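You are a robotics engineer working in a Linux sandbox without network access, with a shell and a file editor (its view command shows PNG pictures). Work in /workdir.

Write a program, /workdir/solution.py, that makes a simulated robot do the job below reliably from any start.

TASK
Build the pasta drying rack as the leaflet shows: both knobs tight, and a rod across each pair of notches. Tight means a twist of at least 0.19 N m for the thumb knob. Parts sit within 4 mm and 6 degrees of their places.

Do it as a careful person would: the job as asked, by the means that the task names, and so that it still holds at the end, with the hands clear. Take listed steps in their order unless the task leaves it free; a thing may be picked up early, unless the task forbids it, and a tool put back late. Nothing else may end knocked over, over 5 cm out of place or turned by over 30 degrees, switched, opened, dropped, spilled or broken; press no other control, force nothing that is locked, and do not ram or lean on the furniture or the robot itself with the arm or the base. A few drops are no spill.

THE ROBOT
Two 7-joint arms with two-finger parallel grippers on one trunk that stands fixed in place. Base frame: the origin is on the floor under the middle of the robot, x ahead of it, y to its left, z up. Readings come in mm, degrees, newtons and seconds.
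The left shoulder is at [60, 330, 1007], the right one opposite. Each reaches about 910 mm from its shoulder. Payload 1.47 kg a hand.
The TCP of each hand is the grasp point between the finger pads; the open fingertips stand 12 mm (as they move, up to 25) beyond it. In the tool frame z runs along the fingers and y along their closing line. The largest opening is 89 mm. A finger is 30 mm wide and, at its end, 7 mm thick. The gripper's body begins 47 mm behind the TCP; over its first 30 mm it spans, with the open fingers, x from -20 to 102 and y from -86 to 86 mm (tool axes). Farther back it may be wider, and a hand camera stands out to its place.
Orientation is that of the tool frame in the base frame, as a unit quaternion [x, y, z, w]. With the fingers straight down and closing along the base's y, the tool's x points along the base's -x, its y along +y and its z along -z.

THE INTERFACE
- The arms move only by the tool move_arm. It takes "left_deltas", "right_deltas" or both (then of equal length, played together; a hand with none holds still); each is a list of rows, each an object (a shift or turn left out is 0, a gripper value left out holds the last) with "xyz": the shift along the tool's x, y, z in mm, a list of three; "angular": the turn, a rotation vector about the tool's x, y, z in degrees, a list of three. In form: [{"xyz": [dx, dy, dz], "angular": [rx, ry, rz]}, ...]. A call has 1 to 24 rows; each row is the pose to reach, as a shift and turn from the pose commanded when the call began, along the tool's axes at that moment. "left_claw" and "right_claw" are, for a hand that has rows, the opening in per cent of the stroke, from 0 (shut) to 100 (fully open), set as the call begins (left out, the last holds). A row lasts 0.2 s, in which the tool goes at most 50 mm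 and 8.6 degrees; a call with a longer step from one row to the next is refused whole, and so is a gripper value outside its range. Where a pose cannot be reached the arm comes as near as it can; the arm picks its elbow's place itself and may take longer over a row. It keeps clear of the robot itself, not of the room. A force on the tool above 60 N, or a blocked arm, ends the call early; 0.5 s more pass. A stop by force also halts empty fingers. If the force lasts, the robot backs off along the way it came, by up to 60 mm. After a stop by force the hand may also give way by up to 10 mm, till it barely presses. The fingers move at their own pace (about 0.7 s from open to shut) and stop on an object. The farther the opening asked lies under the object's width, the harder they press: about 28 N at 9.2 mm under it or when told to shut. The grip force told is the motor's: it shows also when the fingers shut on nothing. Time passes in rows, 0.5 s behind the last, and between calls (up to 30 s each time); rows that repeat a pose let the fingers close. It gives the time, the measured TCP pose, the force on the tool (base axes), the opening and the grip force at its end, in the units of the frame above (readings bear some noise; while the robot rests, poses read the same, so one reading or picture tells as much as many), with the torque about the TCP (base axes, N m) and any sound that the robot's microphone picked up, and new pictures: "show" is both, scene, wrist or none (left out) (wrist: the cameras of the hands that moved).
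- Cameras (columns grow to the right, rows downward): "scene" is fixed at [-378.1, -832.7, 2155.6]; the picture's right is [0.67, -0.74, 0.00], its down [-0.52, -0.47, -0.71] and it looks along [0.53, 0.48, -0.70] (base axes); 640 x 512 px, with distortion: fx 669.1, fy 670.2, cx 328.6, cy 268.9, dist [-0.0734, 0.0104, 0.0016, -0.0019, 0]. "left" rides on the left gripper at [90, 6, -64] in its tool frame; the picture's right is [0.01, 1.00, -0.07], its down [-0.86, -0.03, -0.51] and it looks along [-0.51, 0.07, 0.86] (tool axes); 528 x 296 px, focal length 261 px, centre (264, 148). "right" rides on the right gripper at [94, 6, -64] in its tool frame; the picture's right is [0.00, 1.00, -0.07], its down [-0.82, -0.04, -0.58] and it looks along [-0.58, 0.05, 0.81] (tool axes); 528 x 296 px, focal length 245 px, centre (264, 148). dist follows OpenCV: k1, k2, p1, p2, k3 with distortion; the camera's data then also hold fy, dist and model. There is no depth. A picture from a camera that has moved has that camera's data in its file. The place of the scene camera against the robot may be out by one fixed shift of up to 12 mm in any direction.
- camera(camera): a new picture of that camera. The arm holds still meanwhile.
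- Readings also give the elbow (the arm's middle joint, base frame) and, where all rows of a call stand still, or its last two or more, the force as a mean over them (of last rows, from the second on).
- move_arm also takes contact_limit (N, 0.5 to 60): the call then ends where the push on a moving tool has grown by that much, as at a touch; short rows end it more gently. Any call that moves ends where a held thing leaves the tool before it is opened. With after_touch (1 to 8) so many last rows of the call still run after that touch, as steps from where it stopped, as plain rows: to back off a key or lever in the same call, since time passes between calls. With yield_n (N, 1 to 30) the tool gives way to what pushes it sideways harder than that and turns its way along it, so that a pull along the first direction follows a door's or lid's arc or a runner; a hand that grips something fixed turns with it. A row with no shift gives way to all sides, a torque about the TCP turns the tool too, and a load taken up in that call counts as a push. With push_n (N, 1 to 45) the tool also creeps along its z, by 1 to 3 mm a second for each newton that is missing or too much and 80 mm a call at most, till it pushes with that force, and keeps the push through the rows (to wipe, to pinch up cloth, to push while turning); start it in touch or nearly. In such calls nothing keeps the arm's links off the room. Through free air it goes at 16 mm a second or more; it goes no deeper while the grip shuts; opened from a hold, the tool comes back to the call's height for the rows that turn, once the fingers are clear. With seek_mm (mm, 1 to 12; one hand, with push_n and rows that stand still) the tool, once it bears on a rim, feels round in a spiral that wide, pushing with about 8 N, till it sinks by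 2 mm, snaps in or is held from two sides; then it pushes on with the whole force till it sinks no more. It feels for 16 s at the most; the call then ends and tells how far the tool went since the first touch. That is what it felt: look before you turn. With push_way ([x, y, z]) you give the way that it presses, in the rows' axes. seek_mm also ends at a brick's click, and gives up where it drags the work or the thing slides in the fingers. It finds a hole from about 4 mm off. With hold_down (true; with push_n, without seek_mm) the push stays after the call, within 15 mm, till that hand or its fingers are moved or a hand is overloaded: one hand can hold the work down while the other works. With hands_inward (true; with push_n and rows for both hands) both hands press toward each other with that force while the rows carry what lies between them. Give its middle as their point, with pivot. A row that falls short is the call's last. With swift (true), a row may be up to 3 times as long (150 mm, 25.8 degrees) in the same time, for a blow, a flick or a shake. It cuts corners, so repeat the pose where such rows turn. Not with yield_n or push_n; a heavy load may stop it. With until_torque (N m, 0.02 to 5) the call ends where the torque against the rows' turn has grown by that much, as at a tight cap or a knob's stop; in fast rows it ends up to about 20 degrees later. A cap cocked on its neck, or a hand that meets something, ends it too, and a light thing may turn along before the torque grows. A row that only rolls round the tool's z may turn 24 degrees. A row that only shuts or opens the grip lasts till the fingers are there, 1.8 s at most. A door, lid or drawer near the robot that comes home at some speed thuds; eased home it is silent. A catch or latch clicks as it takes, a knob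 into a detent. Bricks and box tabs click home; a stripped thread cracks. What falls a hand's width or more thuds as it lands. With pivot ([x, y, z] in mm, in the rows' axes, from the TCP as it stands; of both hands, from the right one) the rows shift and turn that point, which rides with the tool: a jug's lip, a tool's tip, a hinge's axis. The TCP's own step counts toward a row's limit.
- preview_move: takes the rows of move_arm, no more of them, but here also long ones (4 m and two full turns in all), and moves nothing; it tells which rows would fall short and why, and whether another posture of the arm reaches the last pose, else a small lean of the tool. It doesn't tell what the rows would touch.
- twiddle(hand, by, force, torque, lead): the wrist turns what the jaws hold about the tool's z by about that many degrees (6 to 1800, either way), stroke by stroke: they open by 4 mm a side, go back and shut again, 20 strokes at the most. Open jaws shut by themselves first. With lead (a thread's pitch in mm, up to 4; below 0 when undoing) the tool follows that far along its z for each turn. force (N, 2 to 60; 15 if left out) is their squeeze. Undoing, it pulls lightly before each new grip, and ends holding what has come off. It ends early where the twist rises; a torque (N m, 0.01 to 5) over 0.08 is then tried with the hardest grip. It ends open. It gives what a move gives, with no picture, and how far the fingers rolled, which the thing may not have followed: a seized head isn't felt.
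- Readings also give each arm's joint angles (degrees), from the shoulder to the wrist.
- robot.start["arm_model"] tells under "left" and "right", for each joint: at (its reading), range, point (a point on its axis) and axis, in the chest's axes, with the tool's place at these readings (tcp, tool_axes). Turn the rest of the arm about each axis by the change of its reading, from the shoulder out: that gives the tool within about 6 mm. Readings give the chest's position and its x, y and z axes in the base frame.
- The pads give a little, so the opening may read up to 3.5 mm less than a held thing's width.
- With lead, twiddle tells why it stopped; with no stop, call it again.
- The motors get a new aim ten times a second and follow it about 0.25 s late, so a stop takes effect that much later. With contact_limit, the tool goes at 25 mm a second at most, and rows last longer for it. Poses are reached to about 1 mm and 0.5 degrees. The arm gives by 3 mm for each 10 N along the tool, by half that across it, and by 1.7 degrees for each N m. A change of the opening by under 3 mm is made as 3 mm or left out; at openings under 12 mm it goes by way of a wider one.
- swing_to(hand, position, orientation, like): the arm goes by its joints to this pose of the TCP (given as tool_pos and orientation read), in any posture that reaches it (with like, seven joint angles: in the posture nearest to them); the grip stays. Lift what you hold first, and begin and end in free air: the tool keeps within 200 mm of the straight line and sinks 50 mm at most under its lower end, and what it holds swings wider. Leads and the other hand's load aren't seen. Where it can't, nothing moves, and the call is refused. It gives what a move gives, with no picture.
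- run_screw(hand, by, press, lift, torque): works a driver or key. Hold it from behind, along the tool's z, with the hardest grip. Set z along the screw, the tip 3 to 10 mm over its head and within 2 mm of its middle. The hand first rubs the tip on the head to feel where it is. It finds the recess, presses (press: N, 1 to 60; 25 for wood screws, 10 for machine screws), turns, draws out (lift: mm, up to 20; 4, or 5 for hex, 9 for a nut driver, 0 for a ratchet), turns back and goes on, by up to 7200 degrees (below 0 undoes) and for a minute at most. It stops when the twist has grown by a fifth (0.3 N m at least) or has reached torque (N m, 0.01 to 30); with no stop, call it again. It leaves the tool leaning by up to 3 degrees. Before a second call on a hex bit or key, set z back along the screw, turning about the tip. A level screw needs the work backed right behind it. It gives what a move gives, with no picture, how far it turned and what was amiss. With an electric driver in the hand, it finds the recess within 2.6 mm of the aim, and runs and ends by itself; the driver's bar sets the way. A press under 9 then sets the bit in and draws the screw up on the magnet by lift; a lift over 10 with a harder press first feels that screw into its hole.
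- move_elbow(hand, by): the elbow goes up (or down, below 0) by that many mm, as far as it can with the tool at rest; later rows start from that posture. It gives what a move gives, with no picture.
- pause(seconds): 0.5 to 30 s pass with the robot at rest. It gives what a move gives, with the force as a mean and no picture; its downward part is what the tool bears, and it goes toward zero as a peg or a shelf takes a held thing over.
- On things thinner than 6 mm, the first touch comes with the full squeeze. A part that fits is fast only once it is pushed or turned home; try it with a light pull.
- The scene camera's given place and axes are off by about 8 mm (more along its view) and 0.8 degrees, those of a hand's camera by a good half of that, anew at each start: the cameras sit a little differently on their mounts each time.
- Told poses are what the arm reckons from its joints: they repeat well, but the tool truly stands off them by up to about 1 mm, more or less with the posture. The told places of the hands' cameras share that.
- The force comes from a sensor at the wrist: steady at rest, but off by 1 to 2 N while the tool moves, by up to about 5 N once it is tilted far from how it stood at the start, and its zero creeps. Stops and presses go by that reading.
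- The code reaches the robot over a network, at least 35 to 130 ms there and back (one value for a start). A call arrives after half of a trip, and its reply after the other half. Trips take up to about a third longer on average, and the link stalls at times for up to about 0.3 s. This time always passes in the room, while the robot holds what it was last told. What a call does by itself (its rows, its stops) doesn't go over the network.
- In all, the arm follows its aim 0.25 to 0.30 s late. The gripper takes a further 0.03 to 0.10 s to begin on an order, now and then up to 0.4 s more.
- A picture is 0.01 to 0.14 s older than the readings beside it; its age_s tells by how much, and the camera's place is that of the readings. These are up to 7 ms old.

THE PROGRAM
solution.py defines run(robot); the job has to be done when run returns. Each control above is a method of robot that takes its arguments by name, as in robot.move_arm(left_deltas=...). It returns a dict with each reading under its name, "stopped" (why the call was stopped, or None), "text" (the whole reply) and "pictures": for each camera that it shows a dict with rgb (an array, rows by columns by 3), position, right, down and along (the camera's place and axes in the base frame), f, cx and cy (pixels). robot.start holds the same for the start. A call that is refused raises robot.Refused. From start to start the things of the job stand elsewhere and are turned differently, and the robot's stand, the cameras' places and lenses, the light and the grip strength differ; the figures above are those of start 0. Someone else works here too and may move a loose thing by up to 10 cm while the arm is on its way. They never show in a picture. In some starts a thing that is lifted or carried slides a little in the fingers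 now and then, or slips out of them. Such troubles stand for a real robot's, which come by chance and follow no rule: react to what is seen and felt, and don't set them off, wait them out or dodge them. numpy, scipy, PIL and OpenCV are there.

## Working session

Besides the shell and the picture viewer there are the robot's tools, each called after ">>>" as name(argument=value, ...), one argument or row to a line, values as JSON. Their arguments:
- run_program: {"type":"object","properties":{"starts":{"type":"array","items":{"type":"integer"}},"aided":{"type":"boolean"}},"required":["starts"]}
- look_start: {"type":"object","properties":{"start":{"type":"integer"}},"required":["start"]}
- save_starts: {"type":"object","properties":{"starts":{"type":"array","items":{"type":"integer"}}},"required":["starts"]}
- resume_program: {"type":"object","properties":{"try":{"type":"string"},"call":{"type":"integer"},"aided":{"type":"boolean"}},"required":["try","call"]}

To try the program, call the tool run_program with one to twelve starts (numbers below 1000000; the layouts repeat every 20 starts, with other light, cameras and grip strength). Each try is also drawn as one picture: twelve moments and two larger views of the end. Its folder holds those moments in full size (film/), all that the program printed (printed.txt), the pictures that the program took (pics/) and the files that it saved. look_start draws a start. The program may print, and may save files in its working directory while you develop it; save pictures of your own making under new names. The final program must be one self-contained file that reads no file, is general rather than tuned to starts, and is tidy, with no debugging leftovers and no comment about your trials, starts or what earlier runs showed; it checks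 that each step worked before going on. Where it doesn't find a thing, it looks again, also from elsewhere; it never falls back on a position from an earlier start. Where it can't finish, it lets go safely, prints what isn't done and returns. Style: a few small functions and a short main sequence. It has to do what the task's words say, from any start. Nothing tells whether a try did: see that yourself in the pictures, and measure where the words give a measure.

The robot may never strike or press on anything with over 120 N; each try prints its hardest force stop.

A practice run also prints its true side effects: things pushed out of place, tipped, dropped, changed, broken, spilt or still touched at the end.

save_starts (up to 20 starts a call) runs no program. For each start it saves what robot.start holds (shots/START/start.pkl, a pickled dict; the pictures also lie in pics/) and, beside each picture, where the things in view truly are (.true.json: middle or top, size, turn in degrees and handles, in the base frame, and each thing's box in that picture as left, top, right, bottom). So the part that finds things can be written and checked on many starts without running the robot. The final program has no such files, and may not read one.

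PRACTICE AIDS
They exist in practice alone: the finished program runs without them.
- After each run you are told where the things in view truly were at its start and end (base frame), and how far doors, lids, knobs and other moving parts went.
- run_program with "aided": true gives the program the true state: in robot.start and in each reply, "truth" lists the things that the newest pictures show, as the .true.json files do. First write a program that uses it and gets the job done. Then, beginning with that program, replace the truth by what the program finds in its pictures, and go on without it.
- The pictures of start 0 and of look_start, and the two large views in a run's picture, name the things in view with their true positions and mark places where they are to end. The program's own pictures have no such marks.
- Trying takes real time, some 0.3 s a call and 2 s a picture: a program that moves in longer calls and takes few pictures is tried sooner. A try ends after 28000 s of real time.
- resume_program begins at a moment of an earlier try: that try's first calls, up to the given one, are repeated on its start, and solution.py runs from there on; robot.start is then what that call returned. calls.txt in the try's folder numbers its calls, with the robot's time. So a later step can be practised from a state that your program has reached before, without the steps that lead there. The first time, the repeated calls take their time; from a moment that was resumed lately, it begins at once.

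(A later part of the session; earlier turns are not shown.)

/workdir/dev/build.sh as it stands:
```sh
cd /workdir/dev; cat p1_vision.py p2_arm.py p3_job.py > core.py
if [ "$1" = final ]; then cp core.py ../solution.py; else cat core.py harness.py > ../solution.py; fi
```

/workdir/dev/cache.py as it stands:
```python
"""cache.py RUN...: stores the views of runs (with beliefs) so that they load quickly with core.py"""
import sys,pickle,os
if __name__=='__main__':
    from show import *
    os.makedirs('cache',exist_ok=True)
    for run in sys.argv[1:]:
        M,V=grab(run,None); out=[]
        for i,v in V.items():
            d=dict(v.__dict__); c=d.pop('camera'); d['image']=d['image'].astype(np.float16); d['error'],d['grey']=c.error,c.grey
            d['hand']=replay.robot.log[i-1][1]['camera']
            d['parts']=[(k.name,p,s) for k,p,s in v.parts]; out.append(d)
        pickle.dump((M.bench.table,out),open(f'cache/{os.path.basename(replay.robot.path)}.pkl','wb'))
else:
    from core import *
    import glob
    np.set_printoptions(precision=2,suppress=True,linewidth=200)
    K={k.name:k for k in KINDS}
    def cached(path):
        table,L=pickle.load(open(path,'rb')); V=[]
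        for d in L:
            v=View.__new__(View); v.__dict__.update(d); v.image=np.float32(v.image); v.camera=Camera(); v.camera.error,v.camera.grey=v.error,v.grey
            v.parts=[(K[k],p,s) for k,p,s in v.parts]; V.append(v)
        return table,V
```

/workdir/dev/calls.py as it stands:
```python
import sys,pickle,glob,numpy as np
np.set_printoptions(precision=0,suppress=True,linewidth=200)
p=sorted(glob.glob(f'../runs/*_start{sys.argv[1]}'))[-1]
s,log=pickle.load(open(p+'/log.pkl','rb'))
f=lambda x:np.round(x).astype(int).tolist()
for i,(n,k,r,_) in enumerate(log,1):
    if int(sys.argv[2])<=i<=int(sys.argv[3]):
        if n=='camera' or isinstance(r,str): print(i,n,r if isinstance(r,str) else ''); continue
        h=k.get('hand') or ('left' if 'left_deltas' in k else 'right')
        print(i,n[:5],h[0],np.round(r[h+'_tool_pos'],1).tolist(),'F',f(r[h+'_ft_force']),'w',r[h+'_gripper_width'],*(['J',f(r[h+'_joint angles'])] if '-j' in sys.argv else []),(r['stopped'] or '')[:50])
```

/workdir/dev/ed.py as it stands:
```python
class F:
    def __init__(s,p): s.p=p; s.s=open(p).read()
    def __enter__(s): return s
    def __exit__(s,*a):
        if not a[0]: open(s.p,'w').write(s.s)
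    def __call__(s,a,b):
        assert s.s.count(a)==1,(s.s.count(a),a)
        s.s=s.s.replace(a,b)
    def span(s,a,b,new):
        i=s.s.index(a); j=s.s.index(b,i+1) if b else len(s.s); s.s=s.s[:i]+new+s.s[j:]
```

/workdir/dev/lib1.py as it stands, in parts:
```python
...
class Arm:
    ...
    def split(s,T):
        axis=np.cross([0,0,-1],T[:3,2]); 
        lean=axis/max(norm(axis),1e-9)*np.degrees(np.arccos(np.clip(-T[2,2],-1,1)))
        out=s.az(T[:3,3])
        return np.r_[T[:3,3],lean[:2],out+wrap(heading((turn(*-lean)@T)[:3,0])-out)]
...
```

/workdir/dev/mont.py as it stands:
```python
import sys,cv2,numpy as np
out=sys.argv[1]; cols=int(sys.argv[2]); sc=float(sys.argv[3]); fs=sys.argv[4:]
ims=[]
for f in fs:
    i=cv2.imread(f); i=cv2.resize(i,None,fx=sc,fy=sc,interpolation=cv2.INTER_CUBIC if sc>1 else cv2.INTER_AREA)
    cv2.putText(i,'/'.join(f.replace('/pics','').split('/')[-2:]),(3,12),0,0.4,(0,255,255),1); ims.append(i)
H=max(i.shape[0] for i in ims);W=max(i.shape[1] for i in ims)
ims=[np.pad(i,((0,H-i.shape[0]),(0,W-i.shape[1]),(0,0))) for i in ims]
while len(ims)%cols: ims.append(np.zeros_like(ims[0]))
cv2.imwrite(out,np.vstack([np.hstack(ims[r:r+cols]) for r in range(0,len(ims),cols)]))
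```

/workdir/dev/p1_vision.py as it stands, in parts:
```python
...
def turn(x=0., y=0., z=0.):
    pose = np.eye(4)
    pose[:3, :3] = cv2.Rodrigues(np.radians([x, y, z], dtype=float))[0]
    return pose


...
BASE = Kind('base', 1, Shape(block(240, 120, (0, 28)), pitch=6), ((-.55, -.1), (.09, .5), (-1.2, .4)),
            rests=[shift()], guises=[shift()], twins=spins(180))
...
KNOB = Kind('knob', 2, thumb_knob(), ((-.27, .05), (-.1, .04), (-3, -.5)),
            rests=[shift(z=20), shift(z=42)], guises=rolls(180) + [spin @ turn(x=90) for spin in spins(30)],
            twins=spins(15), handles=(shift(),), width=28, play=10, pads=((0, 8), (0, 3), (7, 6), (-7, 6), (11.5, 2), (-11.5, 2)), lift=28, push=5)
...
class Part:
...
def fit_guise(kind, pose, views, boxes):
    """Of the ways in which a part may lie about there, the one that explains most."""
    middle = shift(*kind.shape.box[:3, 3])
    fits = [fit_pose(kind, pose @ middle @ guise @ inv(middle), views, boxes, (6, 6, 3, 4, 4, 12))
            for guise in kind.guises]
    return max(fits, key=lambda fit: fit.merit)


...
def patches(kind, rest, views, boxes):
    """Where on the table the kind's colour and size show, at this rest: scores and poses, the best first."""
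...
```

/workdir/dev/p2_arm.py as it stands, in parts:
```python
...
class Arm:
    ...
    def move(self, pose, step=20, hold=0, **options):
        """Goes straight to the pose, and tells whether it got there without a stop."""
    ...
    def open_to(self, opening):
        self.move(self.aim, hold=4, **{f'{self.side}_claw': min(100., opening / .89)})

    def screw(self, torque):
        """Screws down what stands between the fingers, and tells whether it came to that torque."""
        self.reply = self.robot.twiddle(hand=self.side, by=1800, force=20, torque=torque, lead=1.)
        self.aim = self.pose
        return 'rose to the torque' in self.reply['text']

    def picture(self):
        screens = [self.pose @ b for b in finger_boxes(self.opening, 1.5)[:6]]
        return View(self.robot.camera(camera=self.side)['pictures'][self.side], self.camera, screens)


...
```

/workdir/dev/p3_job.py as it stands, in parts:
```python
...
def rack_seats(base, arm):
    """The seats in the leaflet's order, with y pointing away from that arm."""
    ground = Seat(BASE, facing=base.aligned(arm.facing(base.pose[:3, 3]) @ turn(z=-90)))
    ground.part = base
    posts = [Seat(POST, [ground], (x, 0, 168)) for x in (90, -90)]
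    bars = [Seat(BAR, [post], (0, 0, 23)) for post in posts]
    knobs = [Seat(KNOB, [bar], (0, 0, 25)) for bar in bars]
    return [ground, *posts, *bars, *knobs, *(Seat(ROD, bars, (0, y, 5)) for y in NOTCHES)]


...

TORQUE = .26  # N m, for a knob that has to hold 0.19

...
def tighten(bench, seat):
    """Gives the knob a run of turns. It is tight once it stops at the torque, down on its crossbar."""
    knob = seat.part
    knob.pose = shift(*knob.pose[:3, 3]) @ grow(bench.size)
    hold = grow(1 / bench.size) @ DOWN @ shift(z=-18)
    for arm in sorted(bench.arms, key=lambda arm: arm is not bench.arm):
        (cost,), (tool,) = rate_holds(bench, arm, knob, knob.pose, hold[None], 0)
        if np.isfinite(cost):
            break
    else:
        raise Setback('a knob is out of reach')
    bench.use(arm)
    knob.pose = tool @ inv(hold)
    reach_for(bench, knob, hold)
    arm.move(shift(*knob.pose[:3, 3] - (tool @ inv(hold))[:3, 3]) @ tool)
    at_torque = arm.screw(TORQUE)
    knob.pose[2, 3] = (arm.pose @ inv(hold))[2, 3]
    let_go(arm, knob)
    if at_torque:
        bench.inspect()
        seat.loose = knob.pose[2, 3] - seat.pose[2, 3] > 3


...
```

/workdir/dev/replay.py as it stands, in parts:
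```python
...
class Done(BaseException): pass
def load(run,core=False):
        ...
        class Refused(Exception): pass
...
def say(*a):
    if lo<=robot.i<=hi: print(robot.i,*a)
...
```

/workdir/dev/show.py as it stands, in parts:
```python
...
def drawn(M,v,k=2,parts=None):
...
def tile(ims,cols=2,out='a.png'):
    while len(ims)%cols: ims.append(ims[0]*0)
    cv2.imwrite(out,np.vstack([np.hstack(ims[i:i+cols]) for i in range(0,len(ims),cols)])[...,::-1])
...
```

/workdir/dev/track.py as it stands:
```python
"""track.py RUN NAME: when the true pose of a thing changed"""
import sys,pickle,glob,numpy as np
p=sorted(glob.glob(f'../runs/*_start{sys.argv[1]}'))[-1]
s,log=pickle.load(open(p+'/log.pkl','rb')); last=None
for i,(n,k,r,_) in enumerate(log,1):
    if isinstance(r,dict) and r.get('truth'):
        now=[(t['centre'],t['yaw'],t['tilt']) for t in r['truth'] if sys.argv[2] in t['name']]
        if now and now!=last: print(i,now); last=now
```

```bash
cd /workdir/dev && grep -n twiddle ../runs/012_start20/calls.txt | cut -c1-100; cat > ../solution.py <<'E'
def run(robot):
    def truth(tag):
        t=robot.camera(camera='scene')['truth']
        print(tag,[(x['name'][-4:],x['centre'],x['yaw']) for x in t if 'base' in x['name'] or x['centre'][2]>900 and x['centre'][1]<-100])
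    truth('0')
    r=robot.twiddle(hand='right',by=1800,force=8,torque=.08,lead=1.)
    print(r['fingers rolled'],r['stopped'],r['right_gripper_width'],r['right_joint angles'][6],r['right_torque']); truth('1')
    r=robot.move_arm(right_deltas=[{'angular':[0,0,-20*k]} for k in (1,2,3)])
    r=robot.move_arm(right_deltas=[{}]*4,right_claw=0); print(r['right_torque'],r['right_grasp_force'],r['right_joint angles'][6])
    o=[]
    for k in range(30):
        r=robot.move_arm(right_deltas=[{'angular':[0,0,3]}]*3); o.append(r['right_torque'][2])
        if abs(o[-1])>.6: break
    print(o); truth('2')
E
```

```text
244:244 463.8 s twiddle
254:254 542.0 s twiddle
264:264 614.4 s twiddle
```

>>> resume_program(
  try="runs/012_start20",
  call=263,
  aided=true,
)

```text
start 20: the program ran to its end; ended at 633 s after 36 calls; force stops 0; side effects: pasta knob is still touched; picture: runs/013_start20/film.png
truly, at the start (base frame, mm): green marble base middle [663.0, -67.0, 750.0], turned -91.0 degrees; rack post middle [679.0, 317.0, 847.0], turned -89.0 degrees; notched crossbar middle [497.0, 232.0, 755.0], turned -86.0 degrees; rack post middle [688.0, 195.0, 847.0], turned -86.0 degrees; notched crossbar middle [556.0, 236.0, 755.0], turned -86.0 degrees; drying rod middle [556.0, -364.0, 760.0], turned -177.0 degrees; drying rod middle [595.0, -362.0, 760.0], turned -177.0 degrees; drying rod middle [635.0, -360.0, 760.0], turned -177.0 degrees; drying rod middle [675.0, -358.0, 760.0], turned -177.0 degrees; drying rod middle [713.0, -357.0, 760.0], turned 3.0 degrees; drying rod middle [753.0, -355.0, 760.0], turned 3.0 degrees; thumb knob middle [711.0, 348.0, 754.0], turned 105.0 degrees; thumb knob middle [643.0, 353.0, 754.0], turned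 165.0 degrees; blue drying mat middle [598.0, 240.0, 748.0], turned -86.0 degrees; purple drying mat middle [654.0, -359.0, 747.0], turned -87.0 degrees
truly, at the end (base frame, mm): green marble base middle [710.0, -81.0, 750.0], turned -124.0 degrees; rack post middle [761.0, -5.0, 849.0], turned -124.0 degrees; notched crossbar middle [760.0, -5.0, 929.0], turned -33.0 degrees; rack post middle [661.0, -157.0, 849.0], turned -37.0 degrees; notched crossbar middle [662.0, -157.0, 930.0], turned 143.0 degrees; drying rod middle [556.0, -364.0, 760.0], turned -177.0 degrees; drying rod middle [595.0, -362.0, 760.0], turned -177.0 degrees; drying rod middle [635.0, -360.0, 760.0], turned -177.0 degrees; drying rod middle [675.0, -358.0, 760.0], turned -177.0 degrees; drying rod middle [713.0, -357.0, 760.0], turned 3.0 degrees; drying rod middle [753.0, -355.0, 760.0], turned 3.0 degrees; thumb knob middle [662.0, -157.0, 951.0], turned -138.0 degrees; thumb knob middle [643.0, 353.0, 754.0], turned 165.0 degrees; pasta rack leaflet middle [922.0, -92.0, 866.0], turned -91.0 degrees; purple drying mat middle [654.0, -359.0, 747.0], turned -87.0 degrees
0 [('base', [664.0, -67.0, 750.0], -91.0), ('sbar', [662.0, -158.0, 929.0], 176.0), ('knob', [662.0, -158.0, 952.0], 51.0)]
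460.0 the twist at the wrist rose to the torque asked for 43.1 99.2 [-0.04, -0.04, 0.01]
1 [('base', [664.0, -67.0, 750.0], -91.0), ('sbar', [662.0, -158.0, 929.0], 179.0), ('knob', [662.0, -158.0, 951.0], -94.0)]
[-0.01, -0.02, 0.01] 28.1 41.8
[0.15, 0.22, 0.2, 0.06, 0.07, 0.09, 0.02, 0.11, 0.13, 0.1, 0.17, 0.11, 0.19, 0.27, 0.28, 0.28, 0.24, 0.21, 0.19, 0.14, 0.15, 0.15, 0.13, 0.19, 0.27, 0.3, 0.28, 0.28, 0.29, 0.26]
2 [('base', [710.0, -81.0, 750.0], -124.0), ('sbar', [662.0, -157.0, 930.0], 143.0), ('knob', [662.0, -157.0, 951.0], -138.0)]
```

```bash
cd /workdir/dev && cat > ../solution.py <<'E'
def run(robot):
    def truth(tag):
        t=robot.camera(camera='scene')['truth']
        print(tag,[(x['name'][-4:],x['yaw']) for x in t if 'base' in x['name'] or x['centre'][2]>900 and x['centre'][1]<-100])
    r=robot.twiddle(hand='right',by=1800,force=8,torque=.08,lead=1.)
    r=robot.move_arm(right_deltas=[{'angular':[0,0,-20*k]} for k in (1,2,3)])
    for lim in (.1,.15,.2,.25,.25,.3,.35,.45):
        r=robot.move_arm(right_deltas=[{}]*3,right_claw=48)
        a=robot.move_arm(right_deltas=[{}]*4,right_claw=0)
        r=robot.move_arm(right_deltas=[{'angular':[0,0,.5*k]} for k in range(1,25)],until_torque=lim)
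        p=robot.pause(seconds=2)
        truth((lim,a['right_torque'][2],r['right_torque'][2],p['right_torque'][2],r['right_ft_force'],r['right_gripper_width'],round(r['right_joint angles'][6]-a['right_joint angles'][6],1),bool(r['stopped'])))
    print(r['stopped'])
E
```

```text
(no output)
```

>>> resume_program(
  try="runs/012_start20",
  call=263,
  aided=true,
)

```text
start 20: the program ran to its end; ended at 685 s after 42 calls; force stops 0; side effects: pasta knob is still touched; picture: runs/014_start20/film.png
truly, at the start (base frame, mm): green marble base middle [663.0, -67.0, 750.0], turned -91.0 degrees; rack post middle [679.0, 317.0, 847.0], turned -89.0 degrees; notched crossbar middle [497.0, 232.0, 755.0], turned -86.0 degrees; rack post middle [688.0, 195.0, 847.0], turned -86.0 degrees; notched crossbar middle [556.0, 236.0, 755.0], turned -86.0 degrees; drying rod middle [556.0, -364.0, 760.0], turned -177.0 degrees; drying rod middle [595.0, -362.0, 760.0], turned -177.0 degrees; drying rod middle [635.0, -360.0, 760.0], turned -177.0 degrees; drying rod middle [675.0, -358.0, 760.0], turned -177.0 degrees; drying rod middle [713.0, -357.0, 760.0], turned 3.0 degrees; drying rod middle [753.0, -355.0, 760.0], turned 3.0 degrees; thumb knob middle [711.0, 348.0, 754.0], turned 105.0 degrees; thumb knob middle [643.0, 353.0, 754.0], turned 165.0 degrees; blue drying mat middle [598.0, 240.0, 748.0], turned -86.0 degrees; purple drying mat middle [654.0, -359.0, 747.0], turned -87.0 degrees
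truly, at the end (base frame, mm): green marble base middle [702.0, -71.0, 750.0], turned -119.0 degrees; rack post middle [745.0, 9.0, 849.0], turned -119.0 degrees; notched crossbar middle [745.0, 9.0, 929.0], turned -28.0 degrees; rack post middle [659.0, -152.0, 849.0], turned -32.0 degrees; notched crossbar middle [660.0, -153.0, 930.0], turned 148.0 degrees; drying rod middle [556.0, -364.0, 760.0], turned -177.0 degrees; drying rod middle [595.0, -362.0, 760.0], turned -177.0 degrees; drying rod middle [635.0, -360.0, 760.0], turned -177.0 degrees; drying rod middle [675.0, -358.0, 760.0], turned -177.0 degrees; drying rod middle [713.0, -357.0, 760.0], turned 3.0 degrees; drying rod middle [753.0, -355.0, 760.0], turned 3.0 degrees; thumb knob middle [661.0, -153.0, 951.0], turned -145.0 degrees; thumb knob middle [643.0, 353.0, 754.0], turned 165.0 degrees; pasta rack leaflet middle [920.0, -92.0, 866.0], turned -90.0 degrees; purple drying mat middle [654.0, -359.0, 747.0], turned -87.0 degrees
(0.1, 0.02, 0.06, 0.06, [-0.2, 0.4, 0.1], 27.9, 3.8, True) [('base', -91.0), ('sbar', 176.0), ('knob', -97.0)]
(0.15, 0.01, 0.01, 0.01, [0.1, 0.4, 0.1], 27.9, 3.0, True) [('base', -91.0), ('sbar', 176.0), ('knob', -100.0)]
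(0.2, 0.02, 0.1, 0.07, [0.1, 0.2, 0.2], 27.9, 3.8, True) [('base', -91.0), ('sbar', 176.0), ('knob', -104.0)]
(0.25, 0.02, 0.1, 0.06, [-0.1, 0.6, 0.1], 27.9, 7.8, True) [('base', -94.0), ('sbar', 173.0), ('knob', -112.0)]
(0.25, 0.02, 0.07, 0.07, [-0.1, 0.6, 0.3], 27.9, 1.6, True) [('base', -95.0), ('sbar', 172.0), ('knob', -114.0)]
(0.3, 0.01, 0.23, 0.13, [-0.4, 0.4, 0.2], 27.9, 11.0, False) [('base', -103.0), ('sbar', 164.0), ('knob', -125.0)]
(0.35, 0.01, 0.24, 0.14, [-0.3, 0.5, 0.1], 27.9, 10.8, False) [('base', -111.0), ('sbar', 156.0), ('knob', -135.0)]
(0.45, 0.02, 0.22, 0.13, [-0.3, 0.5, 0.0], 27.9, 11.0, False) [('base', -119.0), ('sbar', 148.0), ('knob', -145.0)]
None
```

```bash
cd /workdir/dev && cat > ../solution.py <<'E'
def run(robot):
    def truth(tag):
        t=robot.camera(camera='scene')['truth']
        print(*tag,[(x['name'][-4:],x['yaw']) for x in t if 'base' in x['name'] or x['centre'][2]>900 and x['centre'][1]<-100])
    r=robot.twiddle(hand='right',by=1800,force=20,torque=.08,lead=1.); truth((r['fingers rolled'],r['stopped']))
    r=robot.move_arm(right_deltas=[{'angular':[0,0,-20*k]} for k in (1,2,3)])
    for push,lim in ((10,.15),(10,.2),(10,.25),(10,.3),(10,.35),(10,.42),(16,.42)):
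        a=robot.move_arm(right_deltas=[{}]*4,right_claw=0)
        r=robot.move_arm(right_deltas=[{}]*6+[{'angular':[0,0,1*k]} for k in range(1,19)],until_torque=lim,push_n=push)
        truth((push,lim,a['right_torque'][2],r['right_torque'][2],r['right_ft_force'],round(r['right_tool_pos'][2]-a['right_tool_pos'][2],1),round(r['right_joint angles'][6]-a['right_joint angles'][6],1),round(r['t']-a['t'],1),bool(r['stopped'])))
        b=robot.move_arm(right_deltas=[{}]*3,right_claw=48); print(round(b['right_tool_pos'][2]-a['right_tool_pos'][2],1),end=' ')
        robot.move_arm(right_deltas=[{'xyz':[0,0,b['right_tool_pos'][2]-a['right_tool_pos'][2]]}])
        if lim==.15: print(r['stopped'], [k for k in r if not k.startswith(('left','right'))])
E
```

```text
(no output)
```

>>> resume_program(
  try="runs/012_start20",
  call=263,
  aided=true,
)

```text
start 20: the program ran to its end; ended at 662 s after 38 calls; force stops 0; side effects: pasta bar is still touched; picture: runs/015_start20/film.png
truly, at the start (base frame, mm): green marble base middle [663.0, -67.0, 750.0], turned -91.0 degrees; rack post middle [679.0, 317.0, 847.0], turned -89.0 degrees; notched crossbar middle [497.0, 232.0, 755.0], turned -86.0 degrees; rack post middle [688.0, 195.0, 847.0], turned -86.0 degrees; notched crossbar middle [556.0, 236.0, 755.0], turned -86.0 degrees; drying rod middle [556.0, -364.0, 760.0], turned -177.0 degrees; drying rod middle [595.0, -362.0, 760.0], turned -177.0 degrees; drying rod middle [635.0, -360.0, 760.0], turned -177.0 degrees; drying rod middle [675.0, -358.0, 760.0], turned -177.0 degrees; drying rod middle [713.0, -357.0, 760.0], turned 3.0 degrees; drying rod middle [753.0, -355.0, 760.0], turned 3.0 degrees; thumb knob middle [711.0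, 348.0, 754.0], turned 105.0 degrees; thumb knob middle [643.0, 353.0, 754.0], turned 165.0 degrees; blue drying mat middle [598.0, 240.0, 748.0], turned -86.0 degrees; purple drying mat middle [654.0, -359.0, 747.0], turned -87.0 degrees
truly, at the end (base frame, mm): green marble base middle [690.0, -61.0, 750.0], turned -103.0 degrees; rack post middle [710.0, 28.0, 849.0], turned -103.0 degrees; notched crossbar middle [710.0, 27.0, 929.0], turned -12.0 degrees; rack post middle [671.0, -150.0, 849.0], turned -16.0 degrees; notched crossbar middle [672.0, -150.0, 929.0], turned 164.0 degrees; drying rod middle [556.0, -364.0, 760.0], turned -177.0 degrees; drying rod middle [595.0, -362.0, 760.0], turned -177.0 degrees; drying rod middle [635.0, -360.0, 760.0], turned -177.0 degrees; drying rod middle [675.0, -358.0, 760.0], turned -177.0 degrees; drying rod middle [713.0, -357.0, 760.0], turned 3.0 degrees; drying rod middle [753.0, -355.0, 760.0], turned 3.0 degrees; thumb knob middle [673.0, -150.0, 951.0], turned -110.0 degrees; thumb knob middle [643.0, 353.0, 754.0], turned 165.0 degrees; pasta rack leaflet middle [920.0, -92.0, 866.0], turned -90.0 degrees; purple drying mat middle [654.0, -359.0, 747.0], turned -87.0 degrees
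466.0 the twist at the wrist rose to the torque asked for [('base', -91.0), ('sbar', 180.0), ('knob', -92.0)]
10 0.15 0.01 0.09 [-0.3, 0.3, 0.3] -0.2 3.2 2.9 True [('base', -91.0), ('sbar', 176.0), ('knob', -96.0)]
-0.2 stopped in row 11 (right hand): the torque grew by the amount asked; the commanded pose is now the measured one ['stopped', 'text', 't', 'chest position', 'chest axes', 'stopped in row 11 (right hand)', 'truth', 'pictures']
10 0.2 0.01 0.05 [-0.1, 0.4, 0.5] -0.1 0.7 2.3 True [('base', -91.0), ('sbar', 176.0), ('knob', -96.0)]
-0.1 10 0.25 0.01 0.11 [-0.5, 0.1, 0.8] -0.2 1.2 2.4 True [('base', -91.0), ('sbar', 176.0), ('knob', -97.0)]
-0.3 10 0.3 0.0 0.12 [-1.5, -0.9, 9.0] -3.3 16.8 6.2 False [('base', -91.0), ('sbar', 176.0), ('knob', -97.0)]
-3.3 10 0.35 0.01 0.3 [-1.0, -0.8, 9.7] -1.0 16.3 7.9 False [('base', -94.0), ('sbar', 172.0), ('knob', -101.0)]
-0.9 10 0.42 0.01 0.29 [-1.0, 0.2, 10.3] -0.3 16.5 8.2 False [('base', -102.0), ('sbar', 164.0), ('knob', -110.0)]
-0.3 16 0.42 0.01 0.21 [-2.4, -1.0, 15.9] 0.2 16.8 6.2 False [('base', -103.0), ('sbar', 164.0), ('knob', -110.0)]
0.4
```

```bash
cd /workdir/dev
cat > e1.py <<'E'
from ed import F
with F('p2_arm.py') as r:
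    r.span("    def screw(self, torque):","    def picture(self):",'''    def spin_down(self):
        """Spins the knob between the fingers down its thread, and tells whether it has begun to bind."""
        self.reply = self.robot.twiddle(hand=self.side, by=1800, force=20, torque=.08, lead=1.)
        self.aim = self.pose
        return bool(self.reply['stopped'])

    def twist(self, torque):
        """Gives that knob one short, quick twist, which leaves its base at rest. Tells whether it took the torque."""
        pose, opening = self.aim, self.opening
        self.move(pose @ turn(z=-15))
        self.open_to(0)
        self.move(pose, until_torque=torque)
        reached = 'torque grew' in self.reply['text']
        self.aim = self.pose
        self.open_to(opening)
        return reached

''')
with F('p3_job.py') as r:
    r("TORQUE = .26  # N m, for a knob that has to hold 0.19","TWISTS = .26, .26, .23, .21  # N m, for a knob that has to take 0.19; the lesser ones for where something slips")
    r("at_torque = arm.screw(TORQUE)","at_torque = arm.spin_down() and any(map(arm.twist, TWISTS))")
    r("for bar in bars]\n","for bar in reversed(bars)]\n")
E
python e1.py && sh build.sh && cat > chk.py <<'E'
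"""chk.py PREFIX: end state of aided runs against the truth, in the base's frame"""
import sys,pickle,glob,numpy as np
for p in sorted(glob.glob(f'../runs/{sys.argv[1]}*')):
    s,log=pickle.load(open(p+'/log.pkl','rb')); T=[r['truth'] for n,k,r,_ in log if n=='camera' and r.get('truth')]
    if not T: continue
    b0=[t for x in T for t in x if 'base' in t['name']][0]
    L={(t['name'],tuple(np.round(np.array(t['centre'])/8))):t for x in T[-2:] for t in x}.values()
    g=lambda n:[t for t in L if n in t['name']]; b=g('marble base')[0]; sc=b['size'][0]/240
    ps=g('rack post'); d=np.subtract(ps[0]['centre'],max(ps,key=lambda t:np.linalg.norm(np.subtract(t['centre'],ps[0]['centre'])))['centre']); a=np.arctan2(d[1],d[0]); a+=np.radians((b['yaw']-np.degrees(a)+90)%180-90)/2
    R=np.array([[np.cos(a),np.sin(a),0],[-np.sin(a),np.cos(a),0],[0,0,1]]); o=[]
    for n,goals,mod in (('rack post',[(x,0,97.5) for x in(90,-90)],90),('crossbar',[(x,0,177) for x in(90,-90)],90),('thumb knob',[(x,0,198) for x in(90,-90)],0),('drying rod',[(0,y,182) for y in(36,68,100,-36,-68,-100)],90)):
        E=[];A=[]
        for goal in goals:
            t=min(g(n),key=lambda t:np.linalg.norm(R@np.subtract(t['centre'],b['centre'])-np.multiply(goal,sc)),default=None)
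            if t: E.append(np.linalg.norm(R@np.subtract(t['centre'],b['centre'])-np.multiply(goal,sc))); A.append(abs((t['yaw']-np.degrees(a)+45)%90-45) if mod else t['tilt'])
        o.append(f"{n[-4:]} {max(E,default=99):.1f}mm {max(A,default=99):.0f}d")
    print(p[8:],'base moved %.0fmm %.0fd |'%(np.linalg.norm(np.subtract(b['centre'],b0['centre'])),b['yaw']-b0['yaw']),' |'.join(o))
E
python chk.py 01[12]; (python replay.py 53 > r1.txt & python replay.py 27 > r2.txt; wait); grep -v "True\|twiddle" r1.txt | cut -c1-220; grep -B2 -A4 ">>" r2.txt | head -9| cut -c1-220
```

```text
011_start18 base moved 0mm 0d | post 0.8mm 0d |sbar 0.8mm 1d |knob 0.8mm 0d | rod 4.8mm 0d
011_start2 base moved 0mm 0d | post 0.7mm 0d |sbar 1.4mm 1d |knob 1.1mm 0d | rod 4.0mm 0d
011_start3 base moved 0mm 0d | post 0.3mm 1d |sbar 1.2mm 1d |knob 1.2mm 0d | rod 1.3mm 1d
011_start9 base moved 0mm 0d | post 7.9mm 0d |sbar 13.7mm 1d |knob 15.1mm 4d | rod 81.4mm 2d
012_start20 base moved 47mm -32d | post 1.0mm 3d |sbar 1.4mm 3d |knob 6.7mm 0d | rod 379.7mm 36d
012_start27 base moved 0mm 0d | post 1.0mm 1d |sbar 1.1mm 0d |knob 0.8mm 0d | rod 1.8mm 0d
012_start38 base moved 0mm 0d | post 0.8mm 0d |sbar 0.9mm 2d |knob 0.8mm 0d | rod 3.7mm 0d
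012_start41 base moved 0mm 0d | post 1.4mm 0d |sbar 1.4mm 1d |knob 1.4mm 0d | rod 2.3mm 1d
012_start53 base moved 0mm 0d | post 0.9mm 1d |sbar 1.3mm 1d |knob 0.9mm 0d | rod 1.9mm 1d
012_start9 base moved 0mm 0d | post 0.8mm 1d |sbar 0.7mm 1d |knob 0.6mm 0d | rod 2.4mm 1d
111 REFUSED it found no way there; nothing moved
112 REFUSED it found no way there; nothing moved
114 REFUSED it found no way there; nothing moved
115 REFUSED it found no way there; nothing moved
116 REFUSED it found no way there; nothing moved
117 REFUSED it found no way there; nothing moved
118 REFUSED it found no way there; nothing moved
119 REFUSED it found no way there; nothing moved
120 REFUSED it found no way there; nothing moved
121 REFUSED it found no way there; nothing moved
122 REFUSED it found no way there; nothing moved
123 REFUSED it found no way there; nothing moved
124 REFUSED it found no way there; nothing moved
125 REFUSED it found no way there; nothing moved
126 REFUSED it found no way there; nothing moved
127 REFUSED it found no way there; nothing moved
128 REFUSED it found no way there; nothing moved
129 REFUSED it found no way there; nothing moved
130 REFUSED it found no way there; nothing moved
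131 REFUSED it found no way there; nothing moved
132 REFUSED it found no way there; nothing moved
133 REFUSED it found no way there; nothing moved
134 REFUSED it found no way there; nothing moved
135 REFUSED it found no way there; nothing moved
136 REFUSED it found no way there; nothing moved
137 REFUSED it found no way there; nothing moved
141 REFUSED it found no way there; nothing moved
142 REFUSED it found no way there; nothing moved
143 REFUSED it found no way there; nothing moved
144 REFUSED it found no way there; nothing moved
145 REFUSED it found no way there; nothing moved
146 REFUSED it found no way there; nothing moved
147 REFUSED it found no way there; nothing moved
148 REFUSED it found no way there; nothing moved
149 REFUSED it found no way there; nothing moved
150 REFUSED it found no way there; nothing moved
151 REFUSED it found no way there; nothing moved
152 REFUSED it found no way there; nothing moved
153 REFUSED it found no way there; nothing moved
154 REFUSED it found no way there; nothing moved
155 REFUSED it found no way there; nothing moved
156 REFUSED it found no way there; nothing moved
157 REFUSED it found no way there; nothing moved
158 REFUSED it found no way there; nothing moved
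159 REFUSED it found no way there; nothing moved
160 REFUSED it found no way there; nothing moved
161 REFUSED it found no way there; nothing moved
162 REFUSED it found no way there; nothing moved
163 REFUSED it found no way there; nothing moved
164 REFUSED it found no way there; nothing moved
165 REFUSED it found no way there; nothing moved
166 REFUSED it found no way there; nothing moved
167 REFUSED it found no way there; nothing moved
168 REFUSED it found no way there; nothing moved
169 REFUSED it found no way there; nothing moved
170 REFUSED it found no way there; nothing moved
174 REFUSED it found no way there; nothing moved
188 REFUSED it found no way there; nothing moved
189 REFUSED it found no way there; nothing moved
190 REFUSED it found no way there; nothing moved
191 REFUSED it found no way there; nothing moved
192 REFUSED it found no way there; nothing moved
193 REFUSED it found no way there; nothing moved
194 REFUSED it found no way there; nothing moved
196 REFUSED it found no way there; nothing moved
197 REFUSED it found no way there; nothing moved
198 REFUSED it found no way there; nothing moved
199 REFUSED it found no way there; nothing moved
200 REFUSED it found no way there; nothing moved
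201 REFUSED it found no way there; nothing moved
202 REFUSED it found no way there; nothing moved
203 REFUSED it found no way there; nothing moved
204 REFUSED it found no way there; nothing moved
205 REFUSED it found no way there; nothing moved
206 REFUSED it found no way there; nothing moved
207 REFUSED it found no way there; nothing moved
208 REFUSED it found no way there; nothing moved
209 REFUSED it found no way there; nothing moved
210 REFUSED it found no way there; nothing moved
211 REFUSED it found no way there; nothing moved
212 REFUSED it found no way there; nothing moved
213 REFUSED it found no way there; nothing moved
214 REFUSED it found no way there; nothing moved
215 REFUSED it found no way there; nothing moved
216 REFUSED it found no way there; nothing moved
218 REFUSED it found no way there; nothing moved
219 REFUSED it found no way there; nothing moved
220 REFUSED it found no way there; nothing moved
221 REFUSED it found no way there; nothing moved
222 REFUSED it found no way there; nothing moved
223 REFUSED it found no way there; nothing moved
224 REFUSED it found no way there; nothing moved
225 REFUSED it found no way there; nothing moved
226 REFUSED it found no way there; nothing moved
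227 REFUSED it found no way there; nothing moved
228 REFUSED it found no way there; nothing moved
229 REFUSED it found no way there; nothing moved
230 REFUSED it found no way there; nothing moved
231 REFUSED it found no way there; nothing moved
232 REFUSED it found no way there; nothing moved
233 REFUSED it found no way there; nothing moved
234 REFUSED it found no way there; nothing moved
235 REFUSED it found no way there; nothing moved
236 REFUSED it found no way there; nothing moved
237 REFUSED it found no way there; nothing moved
238 REFUSED it found no way there; nothing moved
239 REFUSED it found no way there; nothing moved
240 REFUSED it found no way there; nothing moved
241 REFUSED it found no way there; nothing moved
242 REFUSED it found no way there; nothing moved
243 REFUSED it found no way there; nothing moved
244 REFUSED it found no way there; nothing moved
245 REFUSED it found no way there; nothing moved
246 REFUSED it found no way there; nothing moved
247 REFUSED it found no way there; nothing moved
248 REFUSED it found no way there; nothing moved
249 REFUSED it found no way there; nothing moved
250 REFUSED it found no way there; nothing moved
251 REFUSED it found no way there; nothing moved
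252 REFUSED it found no way there; nothing moved
253 REFUSED it found no way there; nothing moved
254 REFUSED it found no way there; nothing moved
255 REFUSED it found no way there; nothing moved
256 REFUSED it found no way there; nothing moved
257 REFUSED it found no way there; nothing moved
258 REFUSED it found no way there; nothing moved
259 REFUSED it found no way there; nothing moved
260 REFUSED it found no way there; nothing moved
261 REFUSED it found no way there; nothing moved
262 REFUSED it found no way there; nothing moved
263 REFUSED it found no way there; nothing moved
264 REFUSED it found no way there; nothing moved
265 REFUSED it found no way there; nothing moved
266 REFUSED it found no way there; nothing moved
267 REFUSED it found no way there; nothing moved
268 REFUSED it found no way there; nothing moved
270 REFUSED it found no way there; nothing moved
271 REFUSED it found no way there; nothing moved
272 REFUSED it found no way there; nothing moved
273 REFUSED it found no way there; nothing moved
274 REFUSED it found no way there; nothing moved
275 REFUSED it found no way there; nothing moved
276 REFUSED it found no way there; nothing moved
279 REFUSED it found no way there; nothing moved
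280 REFUSED it found no way there; nothing moved
281 REFUSED it found no way there; nothing moved
282 REFUSED it found no way there; nothing moved
283 REFUSED it found no way there; nothing moved
284 REFUSED it found no way there; nothing moved
287 REFUSED it found no way there; nothing moved
288 REFUSED it found no way there; nothing moved
289 REFUSED it found no way there; nothing moved
290 REFUSED it found no way there; nothing moved
291 REFUSED it found no way there; nothing moved
292 REFUSED it found no way there; nothing moved
293 REFUSED it found no way there; nothing moved
294 REFUSED it found no way there; nothing moved
295 REFUSED it found no way there; nothing moved
296 REFUSED it found no way there; nothing moved
297 REFUSED it found no way there; nothing moved
298 REFUSED it found no way there; nothing moved
299 REFUSED it found no way there; nothing moved
300 REFUSED it found no way there; nothing moved
301 REFUSED it found no way there; nothing moved
302 REFUSED it found no way there; nothing moved
303 REFUSED it found no way there; nothing moved
304 REFUSED it found no way there; nothing moved
305 REFUSED it found no way there; nothing moved
306 REFUSED it found no way there; nothing moved
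307 REFUSED it found no way there; nothing moved
308 REFUSED it found no way there; nothing moved
309 REFUSED it found no way there; nothing moved
310 REFUSED it found no way there; nothing moved
311 REFUSED it found no way there; nothing moved
312 REFUSED it found no way there; nothing moved
313 REFUSED it found no way there; nothing moved
314 REFUSED it found no way there; nothing moved
315 REFUSED it found no way there; nothing moved
316 REFUSED it found no way there; nothing moved
317 REFUSED it found no way there; nothing moved
318 REFUSED it found no way there; nothing moved
319 REFUSED it found no way there; nothing moved
320 REFUSED it found no way there; nothing moved
321 REFUSED it found no way there; nothing moved
322 REFUSED it found no way there; nothing moved
323 REFUSED it found no way there; nothing moved
324 REFUSED it found no way there; nothing moved
325 REFUSED it found no way there; nothing moved
326 REFUSED it found no way there; nothing moved
327 REFUSED it found no way there; nothing moved
328 REFUSED it found no way there; nothing moved
329 REFUSED it found no way there; nothing moved
330 REFUSED it found no way there; nothing moved
331 REFUSED it found no way there; nothing moved
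394 set_in post left lean1 slip [-0.1 -0.  -1. ] 0.6 e[-0.1  0.4  0.2] y-98 t0 pecks [-0.5]
414 set_in post left lean0 slip [ 1.1 -0.  -2.9] -0.3 e[-1.1 -0.5  0.1] y82 t0 pecks [-0.6]
436 set_in crossbar left lean1 slip [ 0.2  0.  -0.1] 0.6 e[-0.7 -0.5 -0.7] y172 t0 pecks [-0.2]
457 set_in crossbar left lean15 slip [-0.3 -0.  -0.5] 0.2 e[-0.6 -0.7  0.6] y172 t0 pecks [1.]
482 set_in knob left lean1 slip [0.5 0.  0. ] -0.7 e[ 0.1  0.5 -0.3] y138 t3 pecks [5.7 1.3]
540 set_in knob left lean2 slip [0.1 0.  1.4] -2.0 e[-0.7 -0.6 -1.5] y-25 t2 pecks [4.6 0.3]
604 set_in rod left lean0 slip [0.2 0.  0.2] 0.4 e[-0.7 -0.4 -0.4] y173 t90 pecks [0.2]
630 set_in rod left lean1 slip [0.5 0.  0.5] -0.5 e[-0.6 -0.6 -0.5] y-5 t91 pecks [-0.4]
656 set_in rod left lean0 slip [-0.1 -0.  -0.3] -0.1 e[ 0.3  0.5 -0.1] y-6 t90 pecks [-0.2]
683 set_in rod left lean0 slip [-0.  -0.   0.9] 0.1 e[-0.1 -0.7  0.1] y-6 t90 pecks [-0.1]
711 set_in rod left lean0 slip [-0.3  0.   0.7] 0.1 e[-0.7  0.2  0. ] y-7 t90 pecks [-0.6]
722 rod 2v 0.96/368 d3.3 e[-0.1 -0.5  0.4] y-180 t90
736 set_in rod left lean0 slip [0.  0.  0.6] 0.2 e[-0.4 -0.4  0.2] y174 t90 pecks [0.3]
744 >> The rack is built.
403 rod 1v 0.91/150 d8.2 e[3.2 7.1 0.2] y165 t90
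406 rod 2v 0.82/261 d11.8 e[ 4.4 10.4 -0.3] y165 t90
407 >> Setback: a rod is no longer where it was.
423 admit rod True 0.75/505 e[ 0.7 -0.8  0.8] y165 t90
444 set_in rod right lean0 slip [0.2 0.  0.8] 0.5 e[ 1.4 -1.3  0. ] y-111 t91 pecks [0.7]
450 seat 10 rod True [ 1.3 -0.3  0.9] [0.4 0.2 0.2]
455 rod 2v 0.68/368 d3.3 e[ 0.8 -0.8  2.5] y-15 t90
--
530 cros 2v 0.66/670 d0.6 e[ 0.7 -2.2  0.5] y87 t0
```

```bash
cd /workdir/dev && python - <<'E'
from ed import F
with F('replay.py') as r:
    r("if isinstance(rep,str): say('REFUSED',rep); raise s.Refused(rep)","if isinstance(rep,str):\n                    if not any(isinstance(l[2],str) for l in log[s.i-6:s.i-1]): say('REFUSED',rep[:20])\n                    raise s.Refused(rep)")
import pickle,numpy as np,glob
for p in sorted(glob.glob('../runs/01[12]_*')):
    s,log=pickle.load(open(p+'/log.pkl','rb')); print(p[-7:],sum(isinstance(l[2],str) for l in log),[i for i,l in enumerate(log) if l[0]=='move_arm'][0],end=';')
print()
s,log=pickle.load(open('../runs/012_start53/log.pkl','rb'))
f=lambda x:np.round(x).astype(int).tolist()
for i in (109,110,111,112,113,114,115,125,138,139,140,141,160,171,172,173,174,175,187,188,195,217,269,332,333):
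    n,k,r,_=log[i-1]
    if n=='swing_to': print(i,k['hand'][0],f(k['position']),f(k['like']),'REF' if isinstance(r,str) else f(r[k['hand']+'_joint angles']))
print(s['arm_model']['left']['range'])
E
python replay.py 53 0 385 -v | cut -c1-120
```

```text
start18 0 103;_start2 0 104;_start3 0 105;_start9 0 102;start20 0 110;start27 0 101;start38 0 104;start41 0 105;start53 194 379;_start9 0 102;
109 l [440, 103, 1029] [32, -14, 0, 124, -4, 60, -24] [31, -14, 1, 124, -4, 61, -25]
110 l [338, -111, 1068] [62, -3, 0, 108, -12, 62, -59] [59, -3, 2, 108, -11, 62, -59]
111 l [110, -264, 1100] [91, 9, 0, 91, -19, 63, -93] REF
112 l [87, -253, 1037] [93, 7, 0, 103, -22, 54, -87] REF
113 l [273, -233, 1008] [73, 9, 1, 109, -29, 43, -61] [72, 9, 3, 108, -29, 43, -61]
114 l [113, -318, 929] [87, 20, 0, 109, -47, 23, -62] REF
115 l [96, -261, 973] [90, 17, 0, 98, -14, 57, -120] REF
125 l [26, -223, 989] [100, 5, 0, 113, -26, 50, -76] REF
138 l [225, -120, 1051] [76, -16, 1, 128, -28, 48, -60] [72, -16, 5, 128, -26, 48, -62]
139 l [188, -8, 1038] [80, -40, 0, 148, -27, 54, -60] [79, -40, 1, 148, -26, 53, -61]
140 l [102, -135, 1039] [85, -21, 0, 137, 1, 36, -14] [83, -21, 2, 137, 2, 37, -15]
141 l [67, -251, 1030] [89, -2, 0, 126, 30, 19, 32] REF
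160 l [133, -278, 985] [83, 9, 1, 115, -10, 28, -9] REF
171 l [213, -273, 994] [73, 10, 0, 113, 37, 29, 8] [75, 10, -2, 113, 37, 30, 8]
172 l [230, -341, 914] [74, 29, 0, 99, 42, 25, 2] [73, 29, 1, 99, 41, 25, 3]
174 l [178, -364, 840] [80, 38, 0, 96, 55, 19, 55] REF
175 l [199, -336, 859] [77, 32, 0, 102, 56, 21, 52] [76, 32, 1, 102, 55, 20, 53]
187 l [338, -77, 992] [59, 2, 0, 111, -8, 66, -52] [53, 2, 5, 111, -8, 66, -52]
188 l [83, -271, 968] [93, 23, 0, 88, -16, 66, -96] REF
195 l [284, -206, 944] [71, 12, 3, 113, -35, 42, -49] [69, 12, 5, 113, -36, 43, -48]
217 l [257, -141, 973] [75, -3, 0, 126, -34, 44, -49] [68, -3, 6, 126, -34, 44, -50]
269 l [209, -214, 939] [72, 10, 3, 114, -5, 41, -14] [68, 10, 8, 114, -6, 42, -13]
332 l [217, -345, 898] [76, 30, 0, 100, 43, 21, 3] [75, 30, 0, 100, 43, 22, 3]
[[-175.0, 175.0], [-116.0, 118.0], [-175.0, 175.0], [-3.0, 181.0], [-175.0, 175.0], [-95.0, 178.0], [-175.0, 175.0]]
37 admit post True 0.88/1178 e[-0.1 -0.9 -0.6] y-90 t0
37 admit post True 0.84/811 e[ 0.2 -0.9 -3.3] y90 t0
84 admit post True 0.91/1787 e[-0.2 -0.6 -0.3] y-90 t0
84 admit post True 0.84/989 e[ 0.2 -0.7 -3.2] y90 t0
84 admit crossbar True 0.84/5137 e[ 0.3 -0.6 -0.5] y-90 t0
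84 admit crossbar True 0.83/4642 e[ 0.   0.  -0.5] y-90 t0
84 admit rod True 0.82/2070 e[-0.1  1.3  0.9] y0 t90
84 admit rod True 0.78/2453 e[-0.6  1.   1.7] y-180 t90
84 admit rod True 0.78/2309 e[-0.6  1.3  3.2] y-180 t90
84 admit rod True 0.77/2368 e[-0.1 -0.   1.5] y0 t90
84 admit rod True 0.76/2339 e[-0.3  0.7  1.1] y0 t90
84 admit rod True 0.74/2470 e[-0.8  0.9  1.2] y0 t90
98 admit knob True 0.87/360 e[-0.6 -0.5 -0.9] y-3 t0
111 REFUSED it found no way ther
188 REFUSED it found no way ther
379 admit knob True 0.79/313 e[-0.4 -0.1 -1. ] y173 t0
379 pick post left [478.8 360.4 919.3] e[-0.2 -0.6 -0.3] y-90 t0
385 end
```

```bash
cd /workdir/dev && (python cache.py 012_start9 012_start20 41 & python cache.py 27 53 38; wait); cat > t3.py <<'E'
from cache import *
import sys
def explo(f):
    table,V=cached(f); last=max(j for j,v in enumerate(V[:30]) if v.hand=='right'); return table,V[:last+1],V
if __name__=='__main__':
  for f in sorted(glob.glob('cache/01[12]*')):
    table,vs,V=explo(f); first=next(v for v in V if v.parts); parts=[Part(k,p) for k,p,_ in first.parts if k is not KNOB]
    T={tuple(t['centre']) for v in vs for t in v.truth if 'thumb knob' in t['name']}
    o=[]
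    for sc,P in patches(KNOB,table@KNOB.rests[0],vs,[p.box for p in parts if p.kind is not BASE])[:7]:
        fit=fit_guise(KNOB,P,vs,[p.box for p in parts]); d=min(norm(P[:2,3]-t[:2]) for t in T)
        o.append(f"{'T' if d<20 else '(%d %d)'%tuple(P[:2,3])} {sc*100:.0f}/{fit.share*100:.0f}")
    print(f[-11:-4],len(vs),' '.join(o))
E
python t3.py
```

```text
start18 25 T 58/83 T 42/89 (172 445) 36/66 (662 170) 31/51 (675 620) 28/68 (180 -417) 25/34 (515 647) 24/63
_start2 25 T 66/87 T 50/76 (175 -430) 34/51 (182 -325) 30/32 (870 -667) 29/40 (842 -665) 28/28 (777 -670) 26/42
_start3 25 T 71/90 T 70/93 (175 -410) 31/37 (657 687) 29/70 (500 720) 27/61 (307 370) 23/63 (300 310) 20/69
_start9 25 T 69/91 T 65/88 (302 -700) 35/34 (640 712) 31/61 (497 -282) 27/55 (795 680) 25/67 (247 345) 25/26
start20 25 T 73/87 T 64/88 (170 442) 48/59 (175 400) 42/29 (617 -412) 41/47 (737 -392) 41/50 (182 -37) 40/26
start27 25 T 65/86 T 58/73 (600 697) 37/61 (665 677) 30/56 (180 -397) 27/44 (392 -2) 26/35 (752 665) 24/60
start38 25 T 53/89 T 51/79 (582 630) 38/62 (520 650) 37/63 (675 617) 34/52 (227 -367) 27/51 (165 -557) 24/11
start41 25 T 75/89 T 60/87 (682 722) 24/59 (147 -337) 22/48 (455 420) 22/57 (462 530) 21/67 (180 -417) 21/39
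start53 25 T 55/84 (160 -437) 47/51 (257 397) 34/54 (382 -35) 33/36 T 30/82 (255 492) 29/48 (335 -27) 27/38
_start9 25 T 69/92 T 65/88 (302 -700) 33/46 (642 712) 30/60 (795 680) 25/61 (247 345) 25/27 (460 -275) 24/49
```

```bash
cd /workdir/dev && python replay.py 53 99 385 -vv | grep admit | cut -c1-100; python - <<'E'
from t3 import *
from show import drawn,tile
import core
table,vs,V=explo('cache/012_start53.pkl'); first=next(v for v in V if v.parts); parts=[Part(k,p) for k,p,_ in first.parts if k is not KNOB]
sc,P=patches(KNOB,table@KNOB.rests[0],vs,[p.box for p in parts if p.kind is not BASE])[4]
print(P[:3,3],fit_guise(KNOB,P,vs,[p.box for p in parts]).pose[:3,3],[v.i for v in V[25:33]])
tile([drawn(core,v,.8,[(KNOB,P,[])]) for v in V[28:31]],3)
E
```

```text
106 admit knob False 0.35/250 e[ 3.6  5.2 -5.8] y173 t0
176 admit knob False 0.20/230 e[ -92.4 -896.    -2.9] y173 t0
184 admit knob False 0.43/301 e[  6.4 -62.4  -4.1] y173 t0
286 admit knob False 0.43/316 e[-127.6 -795.    22.1] y173 t0
335 admit knob False 0.15/237 e[ -74.8 -886.8   26.6] y173 t0
347 admit knob False 0.20/350 e[ 44.  232.2  21.4] y-3 t0
347 admit knob False 0.00/0 e[ 553.5 -940.    21.5] y-3 t0
347 admit knob False 0.00/0 e[ 553.5 -822.5   21.5] y-3 t0
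379 admit knob True 0.79/313 e[-0.4 -0.1 -1. ] y173 t0
[255.  467.5 763.3] [252. 459. 764.] [89, 95, 98, 102, 104, 106, 173, 176]
```

View /workdir/dev/a.png

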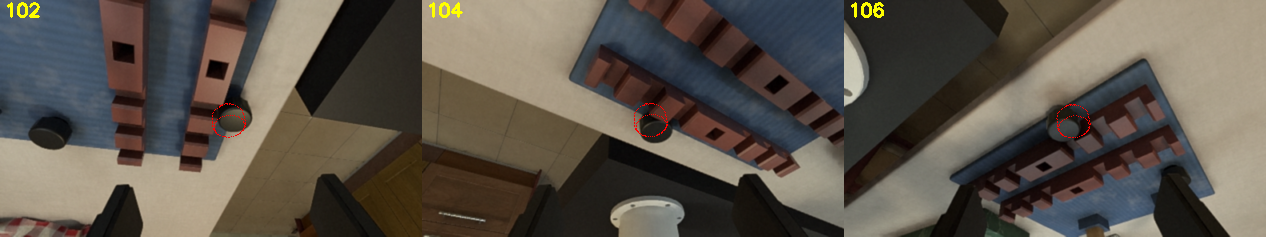

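```bash
cd /workdir/dev && python - <<'E'
import json,glob,collections,pickle,numpy as np
D=collections.defaultdict(dict)
for f in glob.glob('../shots/*/pics/*.true.json'):
    s=int(f.split('/')[2])%20
    for t in json.load(open(f))['things']: D[t['name']][s]=t
for n,d in D.items():
    c=np.array([t['centre'] for t in d.values()]); print(n,len(d),list(d.values())[0]['size'],c.min(0),c.max(0))
E
python mont.py a.png 3 .62 ../shots/18/pics/000_scene.png ../shots/7/pics/000_scene.png ../shots/8/pics/000_scene.png
```

```text
green marble base 20 [236.0, 118.0, 28.0] [382. -67. 744.] [663. 137. 764.]
rack post 20 [20.0, 20.0, 199.0] [460. 195. 835.] [688. 408. 864.]
notched crossbar 20 [228.0, 22.0, 22.0] [324. 236. 749.] [556. 454. 769.]
drying rod 20 [12.0, 12.0, 236.0] [ 505. -370.  754.] [ 753. -168.  775.]
thumb knob 20 [28.0, 28.0, 20.0] [252. 133. 748.] [681. 560. 766.]
purple drying mat 20 [250.0, 260.0, 23.0] [ 410. -359.  741.] [ 654. -168.  761.]
blue drying mat 20 [246.0, 255.0, 24.0] [368. 240. 742.] [598. 456. 762.]
pasta rack leaflet 15 [445.0, 204.0, 281.0] [656. -86. 857.] [853. 266. 888.]Traceback (most recent call last):
  File "<stdin>", line 7, in <module>
KeyError: 'size'
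```

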